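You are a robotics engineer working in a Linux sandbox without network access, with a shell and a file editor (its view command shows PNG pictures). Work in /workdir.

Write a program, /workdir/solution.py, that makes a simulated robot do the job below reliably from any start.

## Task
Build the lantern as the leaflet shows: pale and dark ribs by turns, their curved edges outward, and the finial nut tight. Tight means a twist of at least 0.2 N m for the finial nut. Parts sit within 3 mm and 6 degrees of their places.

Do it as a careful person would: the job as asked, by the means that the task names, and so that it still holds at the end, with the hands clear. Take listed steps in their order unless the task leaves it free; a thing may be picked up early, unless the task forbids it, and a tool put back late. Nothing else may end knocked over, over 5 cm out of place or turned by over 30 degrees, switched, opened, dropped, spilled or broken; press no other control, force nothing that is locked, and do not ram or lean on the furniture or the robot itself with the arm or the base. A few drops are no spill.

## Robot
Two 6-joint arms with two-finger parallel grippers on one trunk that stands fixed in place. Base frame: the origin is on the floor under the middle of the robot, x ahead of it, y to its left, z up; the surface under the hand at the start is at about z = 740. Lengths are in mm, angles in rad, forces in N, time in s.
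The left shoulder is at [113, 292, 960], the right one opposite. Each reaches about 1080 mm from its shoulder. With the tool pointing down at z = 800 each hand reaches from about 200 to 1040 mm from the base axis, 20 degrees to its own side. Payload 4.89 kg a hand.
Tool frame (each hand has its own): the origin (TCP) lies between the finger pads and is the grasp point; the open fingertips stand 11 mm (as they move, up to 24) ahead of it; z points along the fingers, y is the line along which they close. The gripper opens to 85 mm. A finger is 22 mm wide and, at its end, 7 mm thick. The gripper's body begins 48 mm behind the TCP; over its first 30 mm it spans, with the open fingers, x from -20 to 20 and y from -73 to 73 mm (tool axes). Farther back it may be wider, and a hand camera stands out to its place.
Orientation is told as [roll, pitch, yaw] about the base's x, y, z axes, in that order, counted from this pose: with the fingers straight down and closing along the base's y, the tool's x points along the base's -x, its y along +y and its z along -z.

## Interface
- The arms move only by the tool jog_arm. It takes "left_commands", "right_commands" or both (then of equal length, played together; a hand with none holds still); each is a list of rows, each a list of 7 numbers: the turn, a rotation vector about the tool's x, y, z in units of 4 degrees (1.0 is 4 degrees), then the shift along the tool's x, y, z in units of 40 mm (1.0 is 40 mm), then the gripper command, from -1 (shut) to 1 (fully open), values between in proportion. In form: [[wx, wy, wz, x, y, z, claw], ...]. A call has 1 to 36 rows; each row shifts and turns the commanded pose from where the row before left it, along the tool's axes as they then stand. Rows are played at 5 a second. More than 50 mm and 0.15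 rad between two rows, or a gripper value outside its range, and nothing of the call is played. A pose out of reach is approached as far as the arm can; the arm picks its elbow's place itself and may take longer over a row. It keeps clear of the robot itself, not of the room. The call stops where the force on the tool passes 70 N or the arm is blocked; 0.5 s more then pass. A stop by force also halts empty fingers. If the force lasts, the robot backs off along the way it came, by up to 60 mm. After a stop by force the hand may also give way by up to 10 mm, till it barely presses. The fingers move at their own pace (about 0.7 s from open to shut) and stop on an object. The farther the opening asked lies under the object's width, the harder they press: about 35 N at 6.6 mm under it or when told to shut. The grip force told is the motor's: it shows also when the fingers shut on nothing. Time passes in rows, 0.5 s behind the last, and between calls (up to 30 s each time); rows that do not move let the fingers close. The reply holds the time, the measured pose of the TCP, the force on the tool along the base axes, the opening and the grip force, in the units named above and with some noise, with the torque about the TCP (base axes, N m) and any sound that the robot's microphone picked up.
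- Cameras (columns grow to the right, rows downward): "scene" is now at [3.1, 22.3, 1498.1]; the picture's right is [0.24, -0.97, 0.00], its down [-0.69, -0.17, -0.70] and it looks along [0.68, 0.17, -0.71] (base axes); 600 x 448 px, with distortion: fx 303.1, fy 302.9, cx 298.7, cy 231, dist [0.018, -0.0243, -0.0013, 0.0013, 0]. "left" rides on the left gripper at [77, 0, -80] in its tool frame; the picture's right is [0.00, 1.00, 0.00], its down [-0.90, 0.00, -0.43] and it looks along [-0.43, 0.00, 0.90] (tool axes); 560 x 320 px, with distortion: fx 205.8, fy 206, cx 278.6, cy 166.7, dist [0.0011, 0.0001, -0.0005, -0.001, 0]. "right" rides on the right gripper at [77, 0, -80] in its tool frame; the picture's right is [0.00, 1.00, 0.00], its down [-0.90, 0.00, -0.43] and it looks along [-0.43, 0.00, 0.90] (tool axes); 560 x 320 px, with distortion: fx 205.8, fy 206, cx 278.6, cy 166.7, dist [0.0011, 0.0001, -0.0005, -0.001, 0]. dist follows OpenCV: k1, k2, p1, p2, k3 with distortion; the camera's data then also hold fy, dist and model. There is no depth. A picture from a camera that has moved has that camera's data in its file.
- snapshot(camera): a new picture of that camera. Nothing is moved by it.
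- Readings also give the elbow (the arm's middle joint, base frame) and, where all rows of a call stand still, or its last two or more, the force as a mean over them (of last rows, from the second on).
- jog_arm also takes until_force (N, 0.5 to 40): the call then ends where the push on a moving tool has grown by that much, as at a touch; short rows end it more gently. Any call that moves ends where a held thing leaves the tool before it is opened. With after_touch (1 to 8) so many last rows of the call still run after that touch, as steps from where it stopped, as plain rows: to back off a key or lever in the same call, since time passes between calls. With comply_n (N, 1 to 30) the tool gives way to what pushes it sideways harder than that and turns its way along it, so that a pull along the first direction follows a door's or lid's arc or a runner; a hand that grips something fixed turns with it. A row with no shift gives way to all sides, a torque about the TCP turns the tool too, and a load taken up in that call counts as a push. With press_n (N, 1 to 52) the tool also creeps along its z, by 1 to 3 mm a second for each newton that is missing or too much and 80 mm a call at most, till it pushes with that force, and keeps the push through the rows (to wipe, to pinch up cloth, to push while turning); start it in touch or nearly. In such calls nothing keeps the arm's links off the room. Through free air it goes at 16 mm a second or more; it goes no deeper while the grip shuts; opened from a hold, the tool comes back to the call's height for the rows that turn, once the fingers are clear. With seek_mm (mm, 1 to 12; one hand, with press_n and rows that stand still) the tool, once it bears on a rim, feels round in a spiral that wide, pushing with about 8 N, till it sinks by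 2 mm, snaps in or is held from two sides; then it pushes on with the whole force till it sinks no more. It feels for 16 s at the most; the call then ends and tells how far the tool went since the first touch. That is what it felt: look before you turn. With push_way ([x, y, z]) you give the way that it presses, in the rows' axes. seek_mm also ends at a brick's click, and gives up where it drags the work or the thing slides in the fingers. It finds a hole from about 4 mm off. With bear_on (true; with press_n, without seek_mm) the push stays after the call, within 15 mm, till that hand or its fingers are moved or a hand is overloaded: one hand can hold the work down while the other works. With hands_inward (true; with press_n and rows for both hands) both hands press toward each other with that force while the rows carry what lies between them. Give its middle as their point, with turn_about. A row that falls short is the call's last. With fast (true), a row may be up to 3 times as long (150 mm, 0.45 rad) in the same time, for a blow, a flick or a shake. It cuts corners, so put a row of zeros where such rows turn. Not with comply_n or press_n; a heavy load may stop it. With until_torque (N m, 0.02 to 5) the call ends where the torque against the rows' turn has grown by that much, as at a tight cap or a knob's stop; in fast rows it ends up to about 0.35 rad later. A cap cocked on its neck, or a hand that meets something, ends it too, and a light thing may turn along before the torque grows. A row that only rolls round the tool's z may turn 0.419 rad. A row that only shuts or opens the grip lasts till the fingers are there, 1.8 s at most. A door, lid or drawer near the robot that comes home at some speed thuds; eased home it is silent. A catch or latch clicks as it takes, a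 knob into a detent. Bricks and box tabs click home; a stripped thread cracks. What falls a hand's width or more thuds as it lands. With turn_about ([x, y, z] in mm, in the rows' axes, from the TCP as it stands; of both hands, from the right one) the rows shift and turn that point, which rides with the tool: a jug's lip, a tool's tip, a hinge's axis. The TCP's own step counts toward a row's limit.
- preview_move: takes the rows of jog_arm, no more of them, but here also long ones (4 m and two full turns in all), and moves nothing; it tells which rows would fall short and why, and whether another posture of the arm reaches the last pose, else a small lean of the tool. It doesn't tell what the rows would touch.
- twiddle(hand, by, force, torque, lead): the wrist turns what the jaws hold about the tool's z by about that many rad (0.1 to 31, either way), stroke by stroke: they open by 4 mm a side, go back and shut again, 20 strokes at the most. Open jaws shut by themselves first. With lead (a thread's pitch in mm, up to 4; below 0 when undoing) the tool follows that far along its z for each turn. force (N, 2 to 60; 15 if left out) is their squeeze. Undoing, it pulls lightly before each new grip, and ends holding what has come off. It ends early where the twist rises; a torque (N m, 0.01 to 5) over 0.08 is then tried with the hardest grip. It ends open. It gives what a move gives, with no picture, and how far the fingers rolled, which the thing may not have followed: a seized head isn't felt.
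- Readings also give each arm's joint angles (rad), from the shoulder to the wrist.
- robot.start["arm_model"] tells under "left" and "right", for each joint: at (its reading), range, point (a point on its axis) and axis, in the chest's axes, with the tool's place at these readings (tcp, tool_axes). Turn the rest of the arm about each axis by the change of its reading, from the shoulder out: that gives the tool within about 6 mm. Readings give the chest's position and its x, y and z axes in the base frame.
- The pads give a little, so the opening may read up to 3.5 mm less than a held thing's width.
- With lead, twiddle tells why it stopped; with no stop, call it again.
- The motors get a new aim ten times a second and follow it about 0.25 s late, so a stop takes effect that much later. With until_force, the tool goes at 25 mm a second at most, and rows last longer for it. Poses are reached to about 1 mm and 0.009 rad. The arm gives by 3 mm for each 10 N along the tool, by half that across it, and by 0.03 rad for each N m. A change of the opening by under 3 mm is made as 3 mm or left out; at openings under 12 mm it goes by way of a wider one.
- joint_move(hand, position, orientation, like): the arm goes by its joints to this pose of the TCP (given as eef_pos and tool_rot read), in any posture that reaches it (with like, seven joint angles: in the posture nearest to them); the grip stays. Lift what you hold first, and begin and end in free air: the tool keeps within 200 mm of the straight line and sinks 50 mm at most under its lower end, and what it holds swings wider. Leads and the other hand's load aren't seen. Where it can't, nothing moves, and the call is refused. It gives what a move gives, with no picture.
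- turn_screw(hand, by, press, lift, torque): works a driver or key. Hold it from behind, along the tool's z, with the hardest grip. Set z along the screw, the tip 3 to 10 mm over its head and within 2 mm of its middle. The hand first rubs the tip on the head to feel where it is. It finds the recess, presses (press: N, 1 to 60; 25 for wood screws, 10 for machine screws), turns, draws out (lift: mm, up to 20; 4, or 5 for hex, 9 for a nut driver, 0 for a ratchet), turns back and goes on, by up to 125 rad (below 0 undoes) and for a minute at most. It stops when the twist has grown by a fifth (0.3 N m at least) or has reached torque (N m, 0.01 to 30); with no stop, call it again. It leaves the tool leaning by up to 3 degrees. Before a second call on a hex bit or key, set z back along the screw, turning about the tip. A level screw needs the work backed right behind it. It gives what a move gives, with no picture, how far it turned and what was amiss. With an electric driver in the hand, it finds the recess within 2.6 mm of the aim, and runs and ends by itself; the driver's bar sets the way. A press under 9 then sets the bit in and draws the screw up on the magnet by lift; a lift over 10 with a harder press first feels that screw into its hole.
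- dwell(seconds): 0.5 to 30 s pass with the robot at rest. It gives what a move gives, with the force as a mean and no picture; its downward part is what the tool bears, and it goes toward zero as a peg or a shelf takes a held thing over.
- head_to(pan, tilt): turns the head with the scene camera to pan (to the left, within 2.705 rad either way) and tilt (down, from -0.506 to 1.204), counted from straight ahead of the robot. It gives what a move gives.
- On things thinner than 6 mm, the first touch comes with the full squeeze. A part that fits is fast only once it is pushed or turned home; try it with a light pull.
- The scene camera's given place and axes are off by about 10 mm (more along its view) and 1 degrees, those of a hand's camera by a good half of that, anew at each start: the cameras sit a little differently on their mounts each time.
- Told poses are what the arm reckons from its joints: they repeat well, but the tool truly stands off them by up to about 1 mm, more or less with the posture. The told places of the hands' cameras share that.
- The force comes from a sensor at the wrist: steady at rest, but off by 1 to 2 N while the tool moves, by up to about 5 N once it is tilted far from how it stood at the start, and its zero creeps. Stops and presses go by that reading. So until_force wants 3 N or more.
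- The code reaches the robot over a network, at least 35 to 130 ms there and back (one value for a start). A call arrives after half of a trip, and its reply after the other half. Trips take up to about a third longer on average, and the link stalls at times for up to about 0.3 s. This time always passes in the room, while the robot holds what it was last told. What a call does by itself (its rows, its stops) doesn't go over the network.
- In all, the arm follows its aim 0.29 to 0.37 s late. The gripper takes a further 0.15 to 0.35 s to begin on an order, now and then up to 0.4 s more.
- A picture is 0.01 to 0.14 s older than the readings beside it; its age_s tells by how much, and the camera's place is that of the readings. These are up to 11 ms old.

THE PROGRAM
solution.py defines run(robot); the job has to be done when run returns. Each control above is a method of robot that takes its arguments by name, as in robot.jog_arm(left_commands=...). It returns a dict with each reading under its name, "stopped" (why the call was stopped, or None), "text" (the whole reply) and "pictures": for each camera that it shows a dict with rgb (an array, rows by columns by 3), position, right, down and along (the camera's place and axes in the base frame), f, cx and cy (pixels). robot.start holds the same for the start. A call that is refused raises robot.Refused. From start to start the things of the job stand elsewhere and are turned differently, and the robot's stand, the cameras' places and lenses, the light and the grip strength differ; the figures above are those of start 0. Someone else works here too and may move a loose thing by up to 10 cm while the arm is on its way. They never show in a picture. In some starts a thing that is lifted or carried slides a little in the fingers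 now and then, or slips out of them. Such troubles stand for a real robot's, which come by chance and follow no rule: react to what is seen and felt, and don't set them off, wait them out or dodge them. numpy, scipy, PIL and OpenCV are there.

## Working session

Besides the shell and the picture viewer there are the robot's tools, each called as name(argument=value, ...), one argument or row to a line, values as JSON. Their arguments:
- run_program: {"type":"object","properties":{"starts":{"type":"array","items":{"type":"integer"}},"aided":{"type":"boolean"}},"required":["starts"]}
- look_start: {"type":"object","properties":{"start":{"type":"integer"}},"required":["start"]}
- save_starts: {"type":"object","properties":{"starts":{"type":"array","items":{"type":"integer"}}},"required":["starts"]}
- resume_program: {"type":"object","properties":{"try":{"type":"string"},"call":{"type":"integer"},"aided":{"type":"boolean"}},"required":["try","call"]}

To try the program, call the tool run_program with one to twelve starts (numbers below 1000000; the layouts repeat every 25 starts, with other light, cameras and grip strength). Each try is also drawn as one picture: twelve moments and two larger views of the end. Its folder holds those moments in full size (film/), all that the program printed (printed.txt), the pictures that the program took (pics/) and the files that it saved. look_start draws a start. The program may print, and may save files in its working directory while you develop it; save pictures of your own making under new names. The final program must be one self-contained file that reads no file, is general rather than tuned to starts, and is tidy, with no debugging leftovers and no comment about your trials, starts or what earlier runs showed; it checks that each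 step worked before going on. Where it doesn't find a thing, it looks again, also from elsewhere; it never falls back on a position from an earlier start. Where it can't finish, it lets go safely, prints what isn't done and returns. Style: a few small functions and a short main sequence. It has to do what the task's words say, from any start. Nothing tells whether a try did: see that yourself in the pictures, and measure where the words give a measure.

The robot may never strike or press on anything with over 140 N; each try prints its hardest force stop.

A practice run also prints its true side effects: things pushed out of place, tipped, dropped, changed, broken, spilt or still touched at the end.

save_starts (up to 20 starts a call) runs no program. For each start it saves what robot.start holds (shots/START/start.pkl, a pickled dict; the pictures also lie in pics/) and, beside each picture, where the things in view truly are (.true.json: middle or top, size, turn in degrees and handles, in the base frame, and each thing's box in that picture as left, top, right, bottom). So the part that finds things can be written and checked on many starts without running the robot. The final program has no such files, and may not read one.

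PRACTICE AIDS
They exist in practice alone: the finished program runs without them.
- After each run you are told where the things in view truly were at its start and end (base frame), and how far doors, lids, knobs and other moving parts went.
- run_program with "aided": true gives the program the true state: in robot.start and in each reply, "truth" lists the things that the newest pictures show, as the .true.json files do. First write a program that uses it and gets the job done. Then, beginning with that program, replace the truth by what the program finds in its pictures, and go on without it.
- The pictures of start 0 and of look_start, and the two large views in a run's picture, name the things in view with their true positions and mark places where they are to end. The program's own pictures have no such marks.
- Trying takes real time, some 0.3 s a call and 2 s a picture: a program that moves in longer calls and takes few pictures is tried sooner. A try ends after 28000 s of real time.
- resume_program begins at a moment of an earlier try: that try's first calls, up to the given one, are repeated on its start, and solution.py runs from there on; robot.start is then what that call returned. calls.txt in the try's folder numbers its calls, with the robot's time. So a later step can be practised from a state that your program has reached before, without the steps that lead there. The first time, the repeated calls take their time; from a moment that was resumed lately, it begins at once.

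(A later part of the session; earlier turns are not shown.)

```bash
cd /workdir && cat src/a_geom.py src/d_hand.py
```

```text
"""Builds the lantern of the leaflet with the left hand.

Lengths are in mm and angles in rad. A pose is a 4x4 matrix. A part's own frame has its origin
in the middle of its underside and z along its axis; a rib's x points to its curved edge.
"""
import re
from collections import namedtuple
from contextlib import suppress
from functools import lru_cache

import cv2
import numpy as np
from scipy import ndimage, sparse
from scipy.spatial.transform import Rotation

X, Y, Z = np.eye(3)
DEG = np.pi / 180

# The kit: radius and height of the round parts, and the height of their seats over the foot's top.
SIZE = {"puck": (25.5, 17), "ring": (21, 12), "shade": (29.5, 98),
        "crown": (66, 20), "roof": (29, 22), "nut": (13.5, 24)}
SEAT = {"puck": 0, "ring": 17, "shade": 0, "crown": 100, "roof": 120, "nut": 142}
FOOT_HEIGHT, BOARD_HEIGHT = 26, 10
ROD_RADIUS, ROD_TOP = 3.5, 154
BOSS_RADIUS, DISC_HEIGHT = 14, 6
SLOT_CIRCLE = 50
RACKS, RACK_SLOTS = (-255, 255), (-45, 5, 55, 105)
RIB_HEIGHT, RIB_TAB, RIB_SHOULDER, RIB_THICKNESS, TAB_WIDTH = 124, 15, 115, 6, 16
RIB_HOLE, HOLE_PITCH = np.array([3.0, 0, 65]), 13
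THREAD_DEPTH, THREAD_PITCH = 7, 1.25
LEAST_TWIST, AIMED_TWIST = 0.21, 0.3
STEPS = ["puck", "ring", "shade"] + 4 * ["pale rib"] + 4 * ["dark rib"] + ["crown", "roof", "nut"]

# The left arm: its upright axis at shoulder height, its links and its wrist.
SHOULDER = np.array([60.0, 420.0, 960.0])
UPPER_ARM, FOREARM, WRIST, WRIST_OFFSET, TOOL_LENGTH = 425, 392, 100, 134, 242
TWIST_LIMIT, FOLDED, TRUNK = 2.9, 600, 200
CAMERA = np.array([77.0, 0, -80])
WIDE_OPEN = 85


class Trouble(Exception):
    """A step didn't work."""


# ---------------------------------------------------------------- poses

def norm(v):
    return np.linalg.norm(v, axis=-1)


def unit(v):
    return np.asarray(v, float) / norm(v)[..., None]


def pose(shift=(0, 0, 0), turn=(0, 0, 0)):
    T = np.eye(4)
    T[:3, :3], T[:3, 3] = Rotation.from_rotvec(np.array(turn, float)).as_matrix(), shift
    return T


def frame(origin, z, x):
    """The pose with this z axis whose x axis comes nearest to x."""
    y = unit(np.cross(z, x))
    T = pose(origin)
    T[:3, :3] = np.c_[np.cross(y, unit(z)), y, unit(z)]
    return T


def inv(T):
    return np.linalg.inv(T)


def apply(T, points):
    return np.asarray(points, float) @ T[:3, :3].T + T[:3, 3]


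def turn_of(T):
    return Rotation.from_matrix(T[:3, :3]).as_rotvec()


def tilt_of(direction):
    return np.arccos(np.clip(direction[2], -1, 1))


def up(T, height):
    return pose(Z * height) @ T


def back(T, distance):
    return T @ pose(-Z * distance)


def heading(angle):
    return np.array([np.cos(angle), np.sin(angle), 0.0])


def around(count, shift=0.0):
    angles = (np.arange(count) + shift) * 2 * np.pi / count
    return np.c_[np.cos(angles), np.sin(angles), np.zeros(count)]


def hand_pose(point, yaw, lean=0.0):
    """The tool at a point, fingers down, then swung toward yaw by lean; its camera lies behind."""
    return pose(point, Z * yaw) @ pose(turn=Y * (np.pi - lean))


# ---------------------------------------------------------------- the arm's shape and reach

def wrist_axes(point, z):
    """The wrist's middle, the normal of the arm's plane and the axis of the fifth joint."""
    middle = point - TOOL_LENGTH * z
    x, y, _ = middle - SHOULDER
    side = heading(np.arctan2(y, x) + np.arcsin(min(1, WRIST_OFFSET / np.hypot(x, y))) + np.pi / 2)
    return middle, side, unit(np.cross(z, side))


def twist_of(T):
    """The angle of the last joint at this pose."""
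    fifth = wrist_axes(T[:3, 3], T[:3, 2])[2]
    return np.arctan2(-fifth @ T[:3, 1], -fifth @ T[:3, 0])


def with_twist(point, z, twist):
    return frame(point, z, -wrist_axes(point, z)[2]) @ pose(turn=-Z * twist)


def spare_reach(T):
    """How much farther the arm could stretch at this pose."""
    middle, side, fifth = wrist_axes(T[:3, 3], T[:3, 2])
    return UPPER_ARM + FOREARM - norm(middle - WRIST * fifth + WRIST_OFFSET * side - SHOULDER)


def reachable(T, margin=5):
    x, y, _ = apply(T, -Z * TOOL_LENGTH)
    off_trunk = x + min(y, 0) > TRUNK + margin
    return off_trunk and margin < spare_reach(T) < FOLDED - margin and abs(twist_of(T)) < TWIST_LIMIT - margin / 100


def beads(start, end, radius, count):
    """Balls (x, y, z, radius) along a line."""
    return np.c_[np.linspace(start, end, count), np.full(count, radius)]


def block(xs, ys, zs, radius=0.0):
    grid = np.stack(np.meshgrid(xs, ys, zs), -1).reshape(-1, 3)
    return np.c_[grid, np.full(len(grid), radius)]


def arm_balls(T):
    middle, side, fifth = wrist_axes(T[:3, 3], T[:3, 2])
    knee = middle - WRIST * fifth
    end = knee + WRIST_OFFSET * side
    span = min(norm(end - SHOULDER), UPPER_ARM + FOREARM)
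    along = unit(end - SHOULDER)
    part = (span ** 2 + UPPER_ARM ** 2 - FOREARM ** 2) / (2 * span)
    elbow = SHOULDER + part * along + np.sqrt(max(0, UPPER_ARM ** 2 - part ** 2)) * np.cross(along, side)
    return np.vstack([beads(middle, knee - 22 * fifth, 43, 7), beads(knee, end, 43, 7),
                      beads(end - 40 * side, end + 35 * side, 60, 4), beads(end, elbow, 60, 12)])


def fingertip(gap):
    """How far the fingertips stand ahead of the TCP at this opening."""
    return np.sqrt(57.15 ** 2 - (gap / 2 - 5.4) ** 2) - 32.7


def finger_balls(gap):
    tip, y = fingertip(gap), gap / 2
    one = np.vstack([block([-10, -3, 3, 10], [y + 1, y + 6], tip - np.array([1, 7, 14, 22]), 1),
                     block([-4, 4], [y + 6], tip - np.array([12, 20, 28, 36]), 7),
                     block([-8, 0, 8], [y + 6, y + 15, y + 24], [tip - 47], 8),
                     beads([0, y + 24, tip - 50], [0, 62, -72 - gap / 4], 8, 7)])
    return np.vstack([one, one * [1, -1, 1, 1]])


BODY_BALLS = np.vstack([block([-10, 0, 10], [-24, -12, 0, 12, 24], [-58], 10),
                        block([-8, 8], [-32, -16, 0, 16, 32], [-74, -90], 12),
                        beads([0, 0, -125], [0, 0, -260], 40, 10),
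                        block([-50, -40], [-11, 0, 11], [-91, -104, -118], 8),
                        beads([38, 0, -122], [72, 0, -110], 9, 4), beads([84, -5, -100], [84, 5, -100], 20, 2)])


def part_balls(kind):
    """A carried part as balls in its own frame."""
    if "rib" in kind:
        return block([-10, 4, 17], [0], np.linspace(4, RIB_HEIGHT - 4, 14), 4)
    radius, height = SIZE[kind]
    rim, top = (radius - 3) * around(int(radius)), DISC_HEIGHT if kind == "crown" else height
    return np.vstack([np.c_[rim + Z * z, np.full(len(rim), 3)] for z in np.linspace(3, top - 3, 2 + top // 15)])


def moved(T, balls):
    return np.c_[apply(T, balls[:, :3]), balls[:, 3]]


def hand_balls(poses, gap, load=()):
    """The hand, what it carries and the arm at each of these poses."""
    balls = np.vstack([BODY_BALLS, finger_balls(gap), *load])
    return np.vstack([part for T in poses for part in (moved(T, balls), arm_balls(T))])


def between(A, B, step, angle):
    """Tool poses from A (left out) to B, such that the last joint keeps within its range."""
    a, b = twist_of(A), twist_of(B)
    swing = norm(A[:3, 2] - B[:3, 2])
    turn = max(norm(turn_of(inv(A) @ B)), abs(b - a)) + swing / 4
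    count = int(max(norm(B[:3, 3] - A[:3, 3]) / step, turn / angle)) + 1
    return [with_twist(A[:3, 3] * (1 - s) + B[:3, 3] * s, unit(A[:3, 2] * (1 - s) + B[:3, 2] * s), a + (b - a) * s)
            for s in np.arange(1, count + 1) / count]


# ---------------------------------------------------------------- things to keep clear of

def box(T, low, high):
    """A solid: the way into its own frame, its half sizes, and whether it is round."""
    return inv(T @ pose(np.add(low, high) / 2)), np.subtract(high, low) / 2, False


def drum(T, radius, low, high):
    return box(T, (-radius, -radius, low), (radius, radius, high))[:2] + (True,)


def corners_of(solid, margin):
    to_solid, half, is_round = solid
    rim = around(16) if is_round else around(4, 0.5) * np.sqrt(2)
    return apply(inv(to_solid), np.vstack([rim + Z, rim - Z]) * (half + margin))


def solids_of(kind, T):
    if "rib" in kind:
        return [box(T, (-14, -3, RIB_TAB), (21, 3, RIB_SHOULDER)), box(T, (-8, -3, 0), (8, 3, RIB_HEIGHT))]
    radius, height = SIZE[kind]
    if kind in ("crown", "roof"):
        return [drum(T, radius, 0, DISC_HEIGHT + (kind == "roof") * 5), drum(T, BOSS_RADIUS, 0, height)]
    return [drum(T, radius, 0, height)]


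def finger_solids(T, gap):
    tip, y = fingertip(gap), gap / 2
    return [box(T @ pose(turn=Z * turn), low, high) for turn in (0, np.pi)
            for low, high in (((-11, y, tip - 38), (11, y + 8, tip)), ((-13, y + 1, -75), (13, y + 32, tip - 37)))]


def hand_solids(T, gap):
    return finger_solids(T, gap) + [box(T, (-20, -62, -100), (20, 62, -48)), drum(T, 42, -290, -85),
                                    box(T, (-58, -25, -130), (104, 25, -80))]


def distances(balls, solid):
    to_solid, half, is_round = solid
    x, y, z = np.abs(apply(to_solid, balls[:, :3])).T
    out = np.array([np.hypot(x, y) - half[0], z - half[2]] if is_round else [x - half[0], y - half[1], z - half[2]])
    return np.sqrt(np.square(np.maximum(out, 0)).sum(0)) + np.minimum(out.max(0), 0) - balls[:, 3]


def clearance(balls, solids):
    """The least distance between these balls and these solids."""
    return min(distances(balls, solid).min() for solid in solids)


# ---------------------------------------------------------------- the hands

class Hand:
    """One arm, with the part that it holds and its grip on it. The right arm mirrors the left."""

    def __init__(self, robot, side):
        self.robot, self.side = robot, side
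        self.mirror = np.diag([1.0, 1 if side == "left" else -1, 1, 1])
        self.mount = np.eye(4)
        self.part = self.grip = None
        self.read(robot.start)
        self.aim, self.opening = self.tool, WIDE_OPEN

    def read(self, reply):
        reading = lambda name: reply[f"{self.side}_{name}"]
        turn = Rotation.from_euler("xyz", reading("tool_rot")).as_rotvec()
        self.tool = pose(reading("eef_pos"), turn) @ pose(turn=Y * np.pi)
        self.gap, self.squeeze, self.stop = reading("finger_gap"), reading("finger_force"), reply.get("stopped") or ""

    def call(self, control, **arguments):
        try:
            reply = getattr(self.robot, control)(**arguments)
        except self.robot.Refused as refusal:
            self.aim = self.tool
            raise Trouble(f"{control} was refused: {refusal}")
        self.read(reply)
        if self.stop or control == "twiddle" or "out of reach" in reply["text"]:
            self.aim = self.tool
        if self.part:
            self.part.pose = self.tool @ inv(self.grip.pose)
            if "left the tool" in self.stop or self.gap < self.grip.width - 3.5:
                self.part = None
                raise Trouble("it slipped out of the fingers")

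    def mirrored(self, T):
        return self.mirror @ T @ self.mirror

    def play(self, poses, **options):
        """Runs through poses that lie close together. Tells whether nothing stopped it."""
        for first in range(0, len(poses), 36):
            rows = []
            for T in poses[first:first + 36]:
                step, self.aim = inv(self.aim) @ T, T
                rows.append(np.r_[turn_of(step) / (4 * DEG), step[:3, 3] / 40, 2 * self.opening / WIDE_OPEN - 1].tolist())
            self.call("jog_arm", **{f"{self.side}_commands": rows}, **options)
            if self.stop:
                return False
        return True

    def line(self, A, B, step):
        """Poses from A to B that lie close enough together for the rows of a call."""
        for share in (1, 0.7, 0.4):
            poses = [self.mirrored(T) for T in between(self.mirrored(A), self.mirrored(B), share * step, share * 0.12)]
            if all(norm(turn_of(inv(P) @ Q)) < 0.148 for P, Q in zip([A] + poses, poses)):
                break
        return poses

    def go(self, *path, step=40):
        """Moves through free air, resting a moment at each corner."""
        goal = path[-1]
        miss = lambda: max(norm((self.tool - goal)[:3, 3]), 100 * norm(turn_of(inv(goal) @ self.tool)))
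        free = self.play([T for A, B in zip((self.aim,) + path, path) for T in self.line(A, B, step) + [B]])
        if free and miss() > 2.3:
            free = self.play(self.line(self.aim, goal, step) + [goal] * 2)
        if free and 2.3 < miss() < 20:
            self.aim = self.tool
            free = self.feel(goal, 15)
        if not free or miss() > 5:
            self.aim = self.tool
            raise Trouble(f"the {self.side} hand was held up")

    def feel(self, T, force, step=4):
        """Moves slowly toward T until it touches something. Tells whether it got there freely."""
        return self.play(self.line(self.aim, T, step), until_force=force)

    def settle(self, T, point):
        """Corrects the aim until this point of the tool's frame is, seen from above, where T puts it."""
        for _ in range(4):
            error = (apply(T, point) - apply(self.tool, point)) * [1, 1, 0]
            if not 0.6 < norm(error) < 3:
                break
            self.play([pose(0.8 * error) @ self.aim])

    def seek(self):
        """Feels round for a hole under the held part and pushes it in."""
        self.play([self.aim] * 3, press_n=8, seek_mm=4, push_way=(-self.tool[2, :3]).tolist())
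        self.aim = self.tool

    def open(self, gap):
        self.part, self.opening = None, gap
        self.play([self.aim])

    def shut_on(self, part, grip):
        """Grips the part. The pads centre it between them; the rest of the hand's error stays in the grip."""
        error = inv(part.pose @ grip.pose) @ self.tool
        self.grip, self.opening, part.sure = grip, 0, False
        self.play([self.aim])
        for _ in range(3):
            if self.squeeze < 10:
                self.play([self.aim] * 2)
        if abs(self.gap - grip.width) > 3.5:
            raise Trouble("the fingers didn't shut on it")
        self.part = part
        self.grip = Grip(grip.pose @ pose(error[:3, 3] * [1, 0, 1], turn_of(error) * Y), self.gap, 0)

    def let_go(self):
        """Opens the fingers and draws the hand back along them."""
        self.open(self.opening or min(self.gap + RELEASE, WIDE_OPEN))
        self.feel(back(self.aim, APPROACH), 15, 15)

    def look(self):
        return View(self.robot.snapshot(camera=self.side)["pictures"][self.side], self.tool, self.gap, self.mount)


def travel(hand, bench, T):
    """Takes the left hand to T, clear of everything even if its load slides down or its fingers shut."""
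    load = [finger_balls(gap) for gap in (0, 30, 55) if gap < hand.gap]
    if hand.part:
        balls = moved(inv(hand.grip.pose), part_balls(hand.part.kind))
        load = [balls, moved(pose(-SLIDE * T[2, :3]), balls)]
    hand.go(*clear_path(bench, hand.aim, T, hand.gap, hand.part, load))
```

```bash
cd /workdir && cat src/e_find.py; cat dev/wrap.py dev/drop.py dev/u1.py dev/show.sh
```

```text
# ---------------------------------------------------------------- finding the kit and its parts

TABLE_HEIGHT = 740
LOOKOUTS = ((600, 280), (700, 480), (720, 60), (450, 280))
SURVEY = ((-150, -30, 180), (-200, 40, 90), (0, 130, 90), (200, 40, 90), (150, -30, 0))  # Board x, y and way of looking.
ALL_TIPS = (0, 30, 60, 90, 120, 150, 180)
LIKELY, PLAIN = 0.35, 0.65
FELT = 0.05  # What it adds to a likeness that the hand has felt the part go down there.


def find_foot(hand):
    """Finds the lantern's foot and calibrates the hand's camera on it."""
    spots = block(np.arange(350, 1101, 20), np.arange(-300, 801, 20), [TABLE_HEIGHT + 16])[:, :3]
    for x, y in LOOKOUTS:
        hand.mount[:] = np.eye(4)
        hand.go(hand_pose([x, y, TABLE_HEIGHT + 360], 0))
        views = [hand.look()]
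        poses, scores = search("foot", views, spots, [0], 600)
        if scores[0] < LIKELY:
            continue
        for yaw, slant in ((-135, 15), (-45, 40), (-45, 15), (45, 15), (135, 15)):
            T = viewpoint(poses[0][:3, 3], yaw * DEG, slant * DEG, 310)
            if reachable(T):
                hand.go(T)
                views.append(hand.look())
        poses, _ = search("foot", views, spots[norm(spots - poses[0][:3, 3]) < 50], [0], 50)
        foot = calibrate(views, levelled("foot", poses[0]))
        if likeness("foot", views, foot)[0] > PLAIN:
            return foot, views
    raise Trouble("the lantern's foot is not to be seen")


def find_kit(hand):
    """Finds the foot, the board by the ribs in its racks, and the loose parts."""
    foot, views = find_foot(hand)
    boards = [foot @ pose(-Z * FOOT_HEIGHT, Z * k * np.pi / 4) for k in range(8)]
    bench = Bench(max((board for board in boards if board[:2, 1] @ foot[:2, 3] > 0),
                      key=lambda board: likeness("dark rib", views, rack_places(board), 2).sum()))
    views += survey_views(hand, bench, 1)
    bench.parts = [Part("dark rib", T, sure=True) for T in rack_places(bench.board)]
    for part in sorted(bench.parts, key=lambda part: darkness(bench, part, views))[:4]:
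        part.kind = "pale rib"
    bench.parts += [Part(kind, up(foot, -500)) for kind in ("crown", "puck", "roof", "ring", "nut", "shade")]
    take_stock(bench, views[1:], 1)
    bench.carve(views)
    return bench


def darkness(bench, rib, views):
    bench.hide_others(rib, views)
    points = apply(rib.pose, inner_points(rib.kind))
    return tinted("dark rib", views, points) - tinted("pale rib", views, points)


def survey_views(hand, bench, spread):
    views = []
    for u, n, way in SURVEY:
        target, yaw = apply(bench.board, [u * spread, n * spread, 0]), turn_of(bench.board)[2] + way * DEG
        options = (viewpoint(target, yaw, slant * DEG, 400) for slant in range(15, 50, 5))
        T = next(filter(reachable, options), None)
        if T is not None:
            with suppress(Trouble):
                travel(hand, bench, T)
                views.append(hand.look())
    return views


def take_stock(bench, views, spread):
    """Checks that the views show each loose part where it should be, and searches them for the others."""
    for part in bench.parts:
        if not part.mounted and (shift_of(bench, part, views) > 4 or likeness(part.kind, views, part.pose)[0] < LIKELY):
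            seek_out(bench, part, views, bench.spots(spread))


def shift_of(bench, part, views):
    """How far sideways the views show the part from its known pose; endless if they don't show it there."""
    bench.hide_others(part, views)
    T = fit(part.kind, views, part.pose, (2, 1, 1), (1, 1, 0.1, 1e-4, 1e-4, 1e-4), axes=part.pose[:3, :3].T)
    return norm((T[0] - part.pose)[:2, 3]) if edge_share(MODELS[part.kind], views, T)[0] > 0.9 * LIKELY else np.inf


def recognise(bench, part, views):
    """Fits the part near its known pose or a place there, whichever way round it is. Gives its likeness."""
    bench.hide_others(part, views)
    places = bench.open_slots(part) if "rib" in part.kind else bench.seats(part)
    starts = [part.pose] + [T for T in places if norm((T - part.pose)[:2, 3]) < 15][:1]
    upright = 0.07 if part.kind in ("puck", "ring", "nut") else 0.03
    best = lambda starts: max((refine(part.kind, views, T) for T in starts), key=lambda fit: fit[1] + upright * fit[0][2, 2])
    T, score = best(doubles(part.kind, best(starts)[0]))
    if LIKELY < score < PLAIN and "rib" not in part.kind:
        ground = np.r_[apply(T, middle_of(part.kind))[:2], apply(T, MODELS[part.kind][:, :3])[:, 2].min()]
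        T, score = best([T, *search(part.kind, views, np.vstack([ground, ground + 12 * around(6)]), ALL_TIPS, 150)[0][:3]])
    for seat in [seat for seat in bench.seats(part) if same_place(part.kind, part.pose, seat, 5)][:1]:
        T, score = max((T, score), (seat, likeness(part.kind, views, seat)[0] + FELT), key=lambda fit: fit[1])
    if score > LIKELY:
        part.pose = T
    return score


def seek_out(bench, part, views, spots):
    """Searches the views for the part, first as it mostly rests, then lying any way. Gives its likeness."""
    others, found = bench.screens(part)[1:], [(0, part.pose)]
    for view in views:
        view.ignore(others + bench.surfaces()[2:] * (part.kind == "crown"))
    usual, tries, hints = (0, 90) if part.kind == "shade" else (0,), 400, [part.pose]
    if "rib" in part.kind:
        usual, tries = (0, 90), 1000
        hints += bench.open_slots(part) + [T for view in views for T in flat_ribs(view, spots)]
    for tips, tries in ((usual, tries), (ALL_TIPS, 2000)):
        found += [(score, T) for T, score in zip(*search(part.kind, views, spots, tips, tries, hints))
                  if -10 < bench.support(part, T) < 6]
        score, T = max(found, key=lambda entry: entry[0])
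        if score > (LIKELY + 0.1 if "rib" in part.kind else PLAIN):
            break
    part.pose, part.sure = T, False
    return score


def close_views(hand, bench, part, taken):
    """Two views of the part from different sides, or fewer if the hand can't get to see it."""
    views, eyes = [], [view.eye[:3, 3] for view in taken]
    for _ in range(4):
        T = close_viewpoint(bench, part, hand.aim, eyes) if len(views) < 2 else None
        if T is None:
            break
        eyes.append(apply(T, CAMERA))
        with suppress(Trouble):
            travel(hand, bench, T)
            views.append(hand.look())
    return views


def look_closer(hand, bench, part, views):
    """Checks a doubtful pose from two more sides."""
    views = views + close_views(hand, bench, part, views)
    recognise(bench, part, views)
    if part.kind == "nut" and part.upset and not bench.depth("nut", part.pose):
        part.pose = nut_lie(views, part.middle)


def find(hand, bench, part):
    """Looks at the part from close by. If it has gone, looks round there, and then all over the table."""
    seen, lost_at = [], part.pose
    for attempt in range(8):
        views = close_views(hand, bench, part, seen[-2:])
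        follow_foot(bench, views)
        seen, last = seen + views, part.middle
        if views and (score := recognise(bench, part, views)) > LIKELY:
            if norm(part.middle - last) < 40:
                if not bench.seated(part) and (part.upset or score < PLAIN):
                    look_closer(hand, bench, part, views)
                part.sure = True
                return
        elif attempt % 2 or not views:
            take_stock(bench, seen[-4:] + survey_views(hand, bench, 0.9 + attempt / 10), 1.5)
        else:
            if attempt:
                part.pose = lost_at
                seen += close_views(hand, bench, part, seen[:2] + seen[-6:])
            spots = bench.spots(1.5)
            seek_out(bench, part, seen[:2] + seen[2:][-4:], spots[norm((spots - lost_at[:3, 3])[:, :2]) < 200])
    part.pose = lost_at
    raise Trouble("it is not to be seen")


def follow_foot(bench, views):
    """Corrects the foot's pose from close views. It has play in its clips, and may have been shoved with the board."""
    views = [view for view in views if norm((view.eye - bench.foot)[:3, 3]) < 380]
    if not views:
        return
    for view in views:
        view.ignore(bench.things()[1:])
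    near = fit("foot", views, bench.foot, (2, 1, 1), (0.1, 0.1, 1e-3, 1e-5, 1e-5, 0.01))
    starts = [pose(shift) @ bench.foot for shift in np.vstack([5 * around(3), 15 * around(8), 32 * around(14)])]
    poses = [*near, *fit("foot", views, starts, (3, 2, 2, 1, 1), (30, 30, 1e-3, 1e-5, 1e-5, 0.05))]
    scores = likeness("foot", views, poses)
    best = np.argmax(scores) if scores.max() > 2 * scores[0] else 0
    if scores[best] > 0.55:
        bench.move_foot(poses[best])


def look_in_hand(hand):
    """Corrects the grip from a picture: the part can shift and turn only along the pads."""
    part = hand.part
    views, starts = [hand.look()], [up(part.pose, -slide) for slide in (0, 5, 10, 15)]
    slack = (5, 1e-3, 5, 1e-5, 1e-5 if part.kind == "nut" else 0.01, 0.05 if part.kind == "crown" else 1e-5)
    poses = fit(part.kind, views, starts, (3, 2, 2, 1, 1), slack, axes=hand.grip.pose[:3, :3])
    scores = likeness(part.kind, views, poses)
    if scores.max() > LIKELY:
        part.pose = poses[np.argmax(scores)]
        hand.grip = hand.grip._replace(pose=inv(part.pose) @ hand.tool)


# ================================================================ dev only
import pickle, time, traceback
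np.set_printoptions(suppress=True, precision=1, linewidth=200)
CALLS, OUT = [], []
def P(*a): OUT.append(' '.join(map(str, a)))
class Proxy:
    def __init__(s, robot):
        s.robot, s.start, s.Refused = robot, robot.start, robot.Refused
        s.last = robot.start; s.truth = {}
    def __getattr__(s, name):
        def call(**k):
            k = s.meddle(name, k) if hasattr(type(s), 'meddle') else k
            try: r = getattr(s.robot, name)(**k)
            except s.Refused as e:
                CALLS.append((name, k, str(e))); P('  REFUSED', name, e); raise
            if hasattr(type(s), 'after'): s.after(r)
            q = dict(r)
            q['pictures'] = {c: {**p, 'rgb': cv2.imencode('.png', p['rgb'])[1]} for c, p in (r.get('pictures') or {}).items()}
            CALLS.append((name, k, q))
            if 't' not in r: P('    #%d snap' % len(CALLS)); return r
            s.last = r
            if r['t'] > 2600: raise RuntimeError('dev time cap')
            side = 'right' if 'right_commands' in k else 'left'
            notes = [l for l in r['text'].split('\n') if not l.startswith(('t:', 'left_', 'right_', 'chest', 'head', 'left joints allow', 'right joints allow', 'taken'))]
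            P('    #%d t=%.0f %s %s' % (len(CALLS), r['t'], name[:4], side[0]), len(k.get(side + '_commands', [])), {a: b for a, b in k.items() if a in ('until_force', 'press_n', 'by')} or '',
              np.array(r[side + '_eef_pos']), 'F', np.array(r[side + '_contact_force']), 'gap', r[side + '_finger_gap'], '|'.join(n[:95] for n in notes))
            return r
        return call
def describe(T): return '%s tilt %.1f x %.0f' % (T[:3, 3], tilt_of(T[:3, 2]) / DEG, np.arctan2(T[1, 0], T[0, 0]) / DEG)
def versus(part):
    truth = next((q.get('truth') for n, k, q in CALLS[::-1] if n == 'snapshot'), None)
    c = apply(part.pose, middle_of(part.kind) + X * 3.5 * ('rib' in part.kind))
    near = [t for t in truth or [] if part.kind in t['name']]
    if not near: return ''
    t = min(near, key=lambda t: norm(c - t['centre']))
    return 'ERR %s true tilt %s yaw %s' % (c - t['centre'], t['tilt'], t['yaw'])
def traced(name, show):
    f = globals()[name]
    def g(*a, **k):
        t0 = time.process_time()
        if show is None: P(name, *[x.kind for x in a if isinstance(x, Part)]); return f(*a, **k)
        r = f(*a, **k); P('  %s (%.1fs)' % (name, time.process_time() - t0), show(r, *a)); return r
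    globals()[name] = g
for n in ('mount', 'find', 'take', 'put', 'lower', 'hand_over', 'park', 'recover', 'set_down', 'tighten', 'unscrew', 'push', 'gauge'): traced(n, None)
for n in ('recognise', 'seek_out'): traced(n, lambda r, bench, part, *a: '%s %.2f %s %s' % (part.kind, r, describe(part.pose), versus(part)))
traced('shift_of', lambda r, bench, part, v: '%s %.1f edges %.2f %s' % (part.kind, r, edge_share(MODELS[part.kind], v, part.pose[None])[0], versus(part)))
traced('look_closer', lambda r, hand, bench, part, v: '%s %s %s' % (part.kind, describe(part.pose), versus(part)))
traced('find_foot', lambda r, hand: '%s mount %s %s' % (describe(r[0]), hand.mount[:3, 3], turn_of(hand.mount) / DEG))
traced('follow_foot', lambda r, bench, v: '%s board %s' % (describe(bench.foot), bench.board[:2, 3]))
traced('look_in_hand', lambda r, hand: '%s %s' % (describe(hand.part.pose), versus(hand.part)))
for n in ('plan_seating', 'plan_regrip', 'plan_handover'):
    traced(n, lambda r, bench, part, *a: r and 'lean %.0f width %.0f open %.0f at %s' % (tilt_of(-r[0].pose[:3, 2]) / DEG, r[0].width, r[1], describe(part.pose @ r[0].pose)))
traced('plan_push', lambda r, *a: r and '%s to %s' % (describe(r[0]), r[1][:3, 3]))
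traced('clear_path', lambda r, *a: ' '.join(str(T[:3, 3].round()) for T in r))
EXTRA = {'state': {}}
_init, _look = Bench.__init__, Hand.look
def init(s, board): _init(s, board); EXTRA['bench'] = s
def look(s):
    v = _look(s); b = EXTRA.get('bench')
    if s.side == 'left': EXTRA['mount'] = s.mount
    if b: EXTRA['state'][len(CALLS)] = dict(board=b.board, foot=b.foot, parts=[dict(p.__dict__) for p in b.parts], right=b.right_hand, grip=s.part and tuple(s.grip))
    return v
Bench.__init__, Hand.look = init, look
_run, _print = run, print
def print(*a): _print(*a); P('PRINT', *a)
def run(robot):
    proxy = Proxy(robot)
    try: _run(proxy)
    except Exception: print(traceback.format_exc()[-700:])
    finally:
        if 'bench' in EXTRA: EXTRA['clutter'] = EXTRA.pop('bench').to_clutter.astype(np.float16)
        pickle.dump((robot.start, CALLS, EXTRA), open('log.pkl', 'wb')); open('out.txt', 'w').write('\n'.join(OUT))
        _print('t', proxy.last['t'], 'calls', len(CALLS))


# ---- fault injection: lets go of parts while they are carried
DROP = dict(armed=False, done=False, count=0, plan=None, rng=None)
def choose(rng):
    return set(rng.choice(14, 2, replace=False).tolist())
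def meddle(s, name, k):
    if DROP['rng'] is None:
        DROP['rng'] = np.random.default_rng(int(abs(sum(s.start['left_eef_pos'])) * 10)); DROP['plan'] = choose(DROP['rng'])
    if DROP['armed'] and name == 'jog_arm' and 'left_commands' in k:
        rows = [list(r) for r in k['left_commands']]; cut = DROP['rng'].integers(0, max(1, len(rows) - 1))
        wide = min(1, 2 * (s.last['left_finger_gap'] + 12) / 85 - 1)
        rows = rows[:cut] + [r[:6] + [wide] for r in rows[cut:cut + 3]] + [[0] * 6 + [wide]] * 2
        DROP.update(armed=False, done=True); P('  INJECT drop at row', cut, 'of', len(k['left_commands']))
        s.robot.jog_arm(left_commands=rows[:36]); return {'left_commands': [[0] * 6 + [-1]]}
    return k
def after(s, r):
    if DROP['done']: DROP['done'] = False; r['stopped'] = 'the held thing left the tool'
Proxy.meddle, Proxy.after = meddle, after
_put, _mount = put, mount
def mount(*a):
    DROP['now'] = DROP['count'] in DROP['plan']; DROP['count'] += 1
    return _mount(*a)
def put(hand, bench, target):
    DROP['armed'], DROP['now'] = DROP['now'], False
    skew = DROP.get('skew', {}).pop(DROP['count'] - 1, None)
    if skew:
        P('  INJECT skew', skew); hand.grip = hand.grip._replace(pose=up(hand.grip.pose, -skew[0]) @ pose(turn=Y * skew[1] * DEG))
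    return _put(hand, bench, target)
exec(open('/workdir/dev/see.py').read())
def bench_at(r,n):
    s=r.extra['state'][n]; b=Bench(s['board']); b.foot=s['foot']; b.right_hand=s['right']; b.to_clutter=r.extra['clutter'].astype(float)
    for p in s['parts']:
        q=Part(p['kind'],p['pose']); q.__dict__.update(p); b.parts.append(q)
    return b
def tool_at(r,n,side='left'):
    q=r.calls[n-1][2]; return pose(q[side+'_eef_pos'],Rotation.from_euler('xyz',q[side+'_tool_rot']).as_rotvec())@pose(turn=Y*np.pi)
def describe(T): return '%s tilt %.1f x %.0f' % (T[:3, 3], tilt_of(T[:3, 2]) / DEG, np.arctan2(T[1, 0], T[0, 0]) / DEG)
show () {
  awk -v a="#$2 " -v b="#$3 " 'index($0,a){f=1} f{print} index($0,b){exit}' /workdir/runs/$1/out.txt | grep -v -e snap -e clear_path -e follow_foot | sed -e 's/jog_ //; s/stopped in row/STOP/; s/(left hand): the force.*//; s/until_force/uf/; s/  */ /g' | cut -c1-${4:-140}
}
f () { grep -v -e snap -e follow_foot | sed -e 's/jog_ //; s/stopped in row/STOP/; s/(left hand): the force.*//; s/until_force/uf/; s/  */ /g' | cut -c1-${1:-170}; }
```

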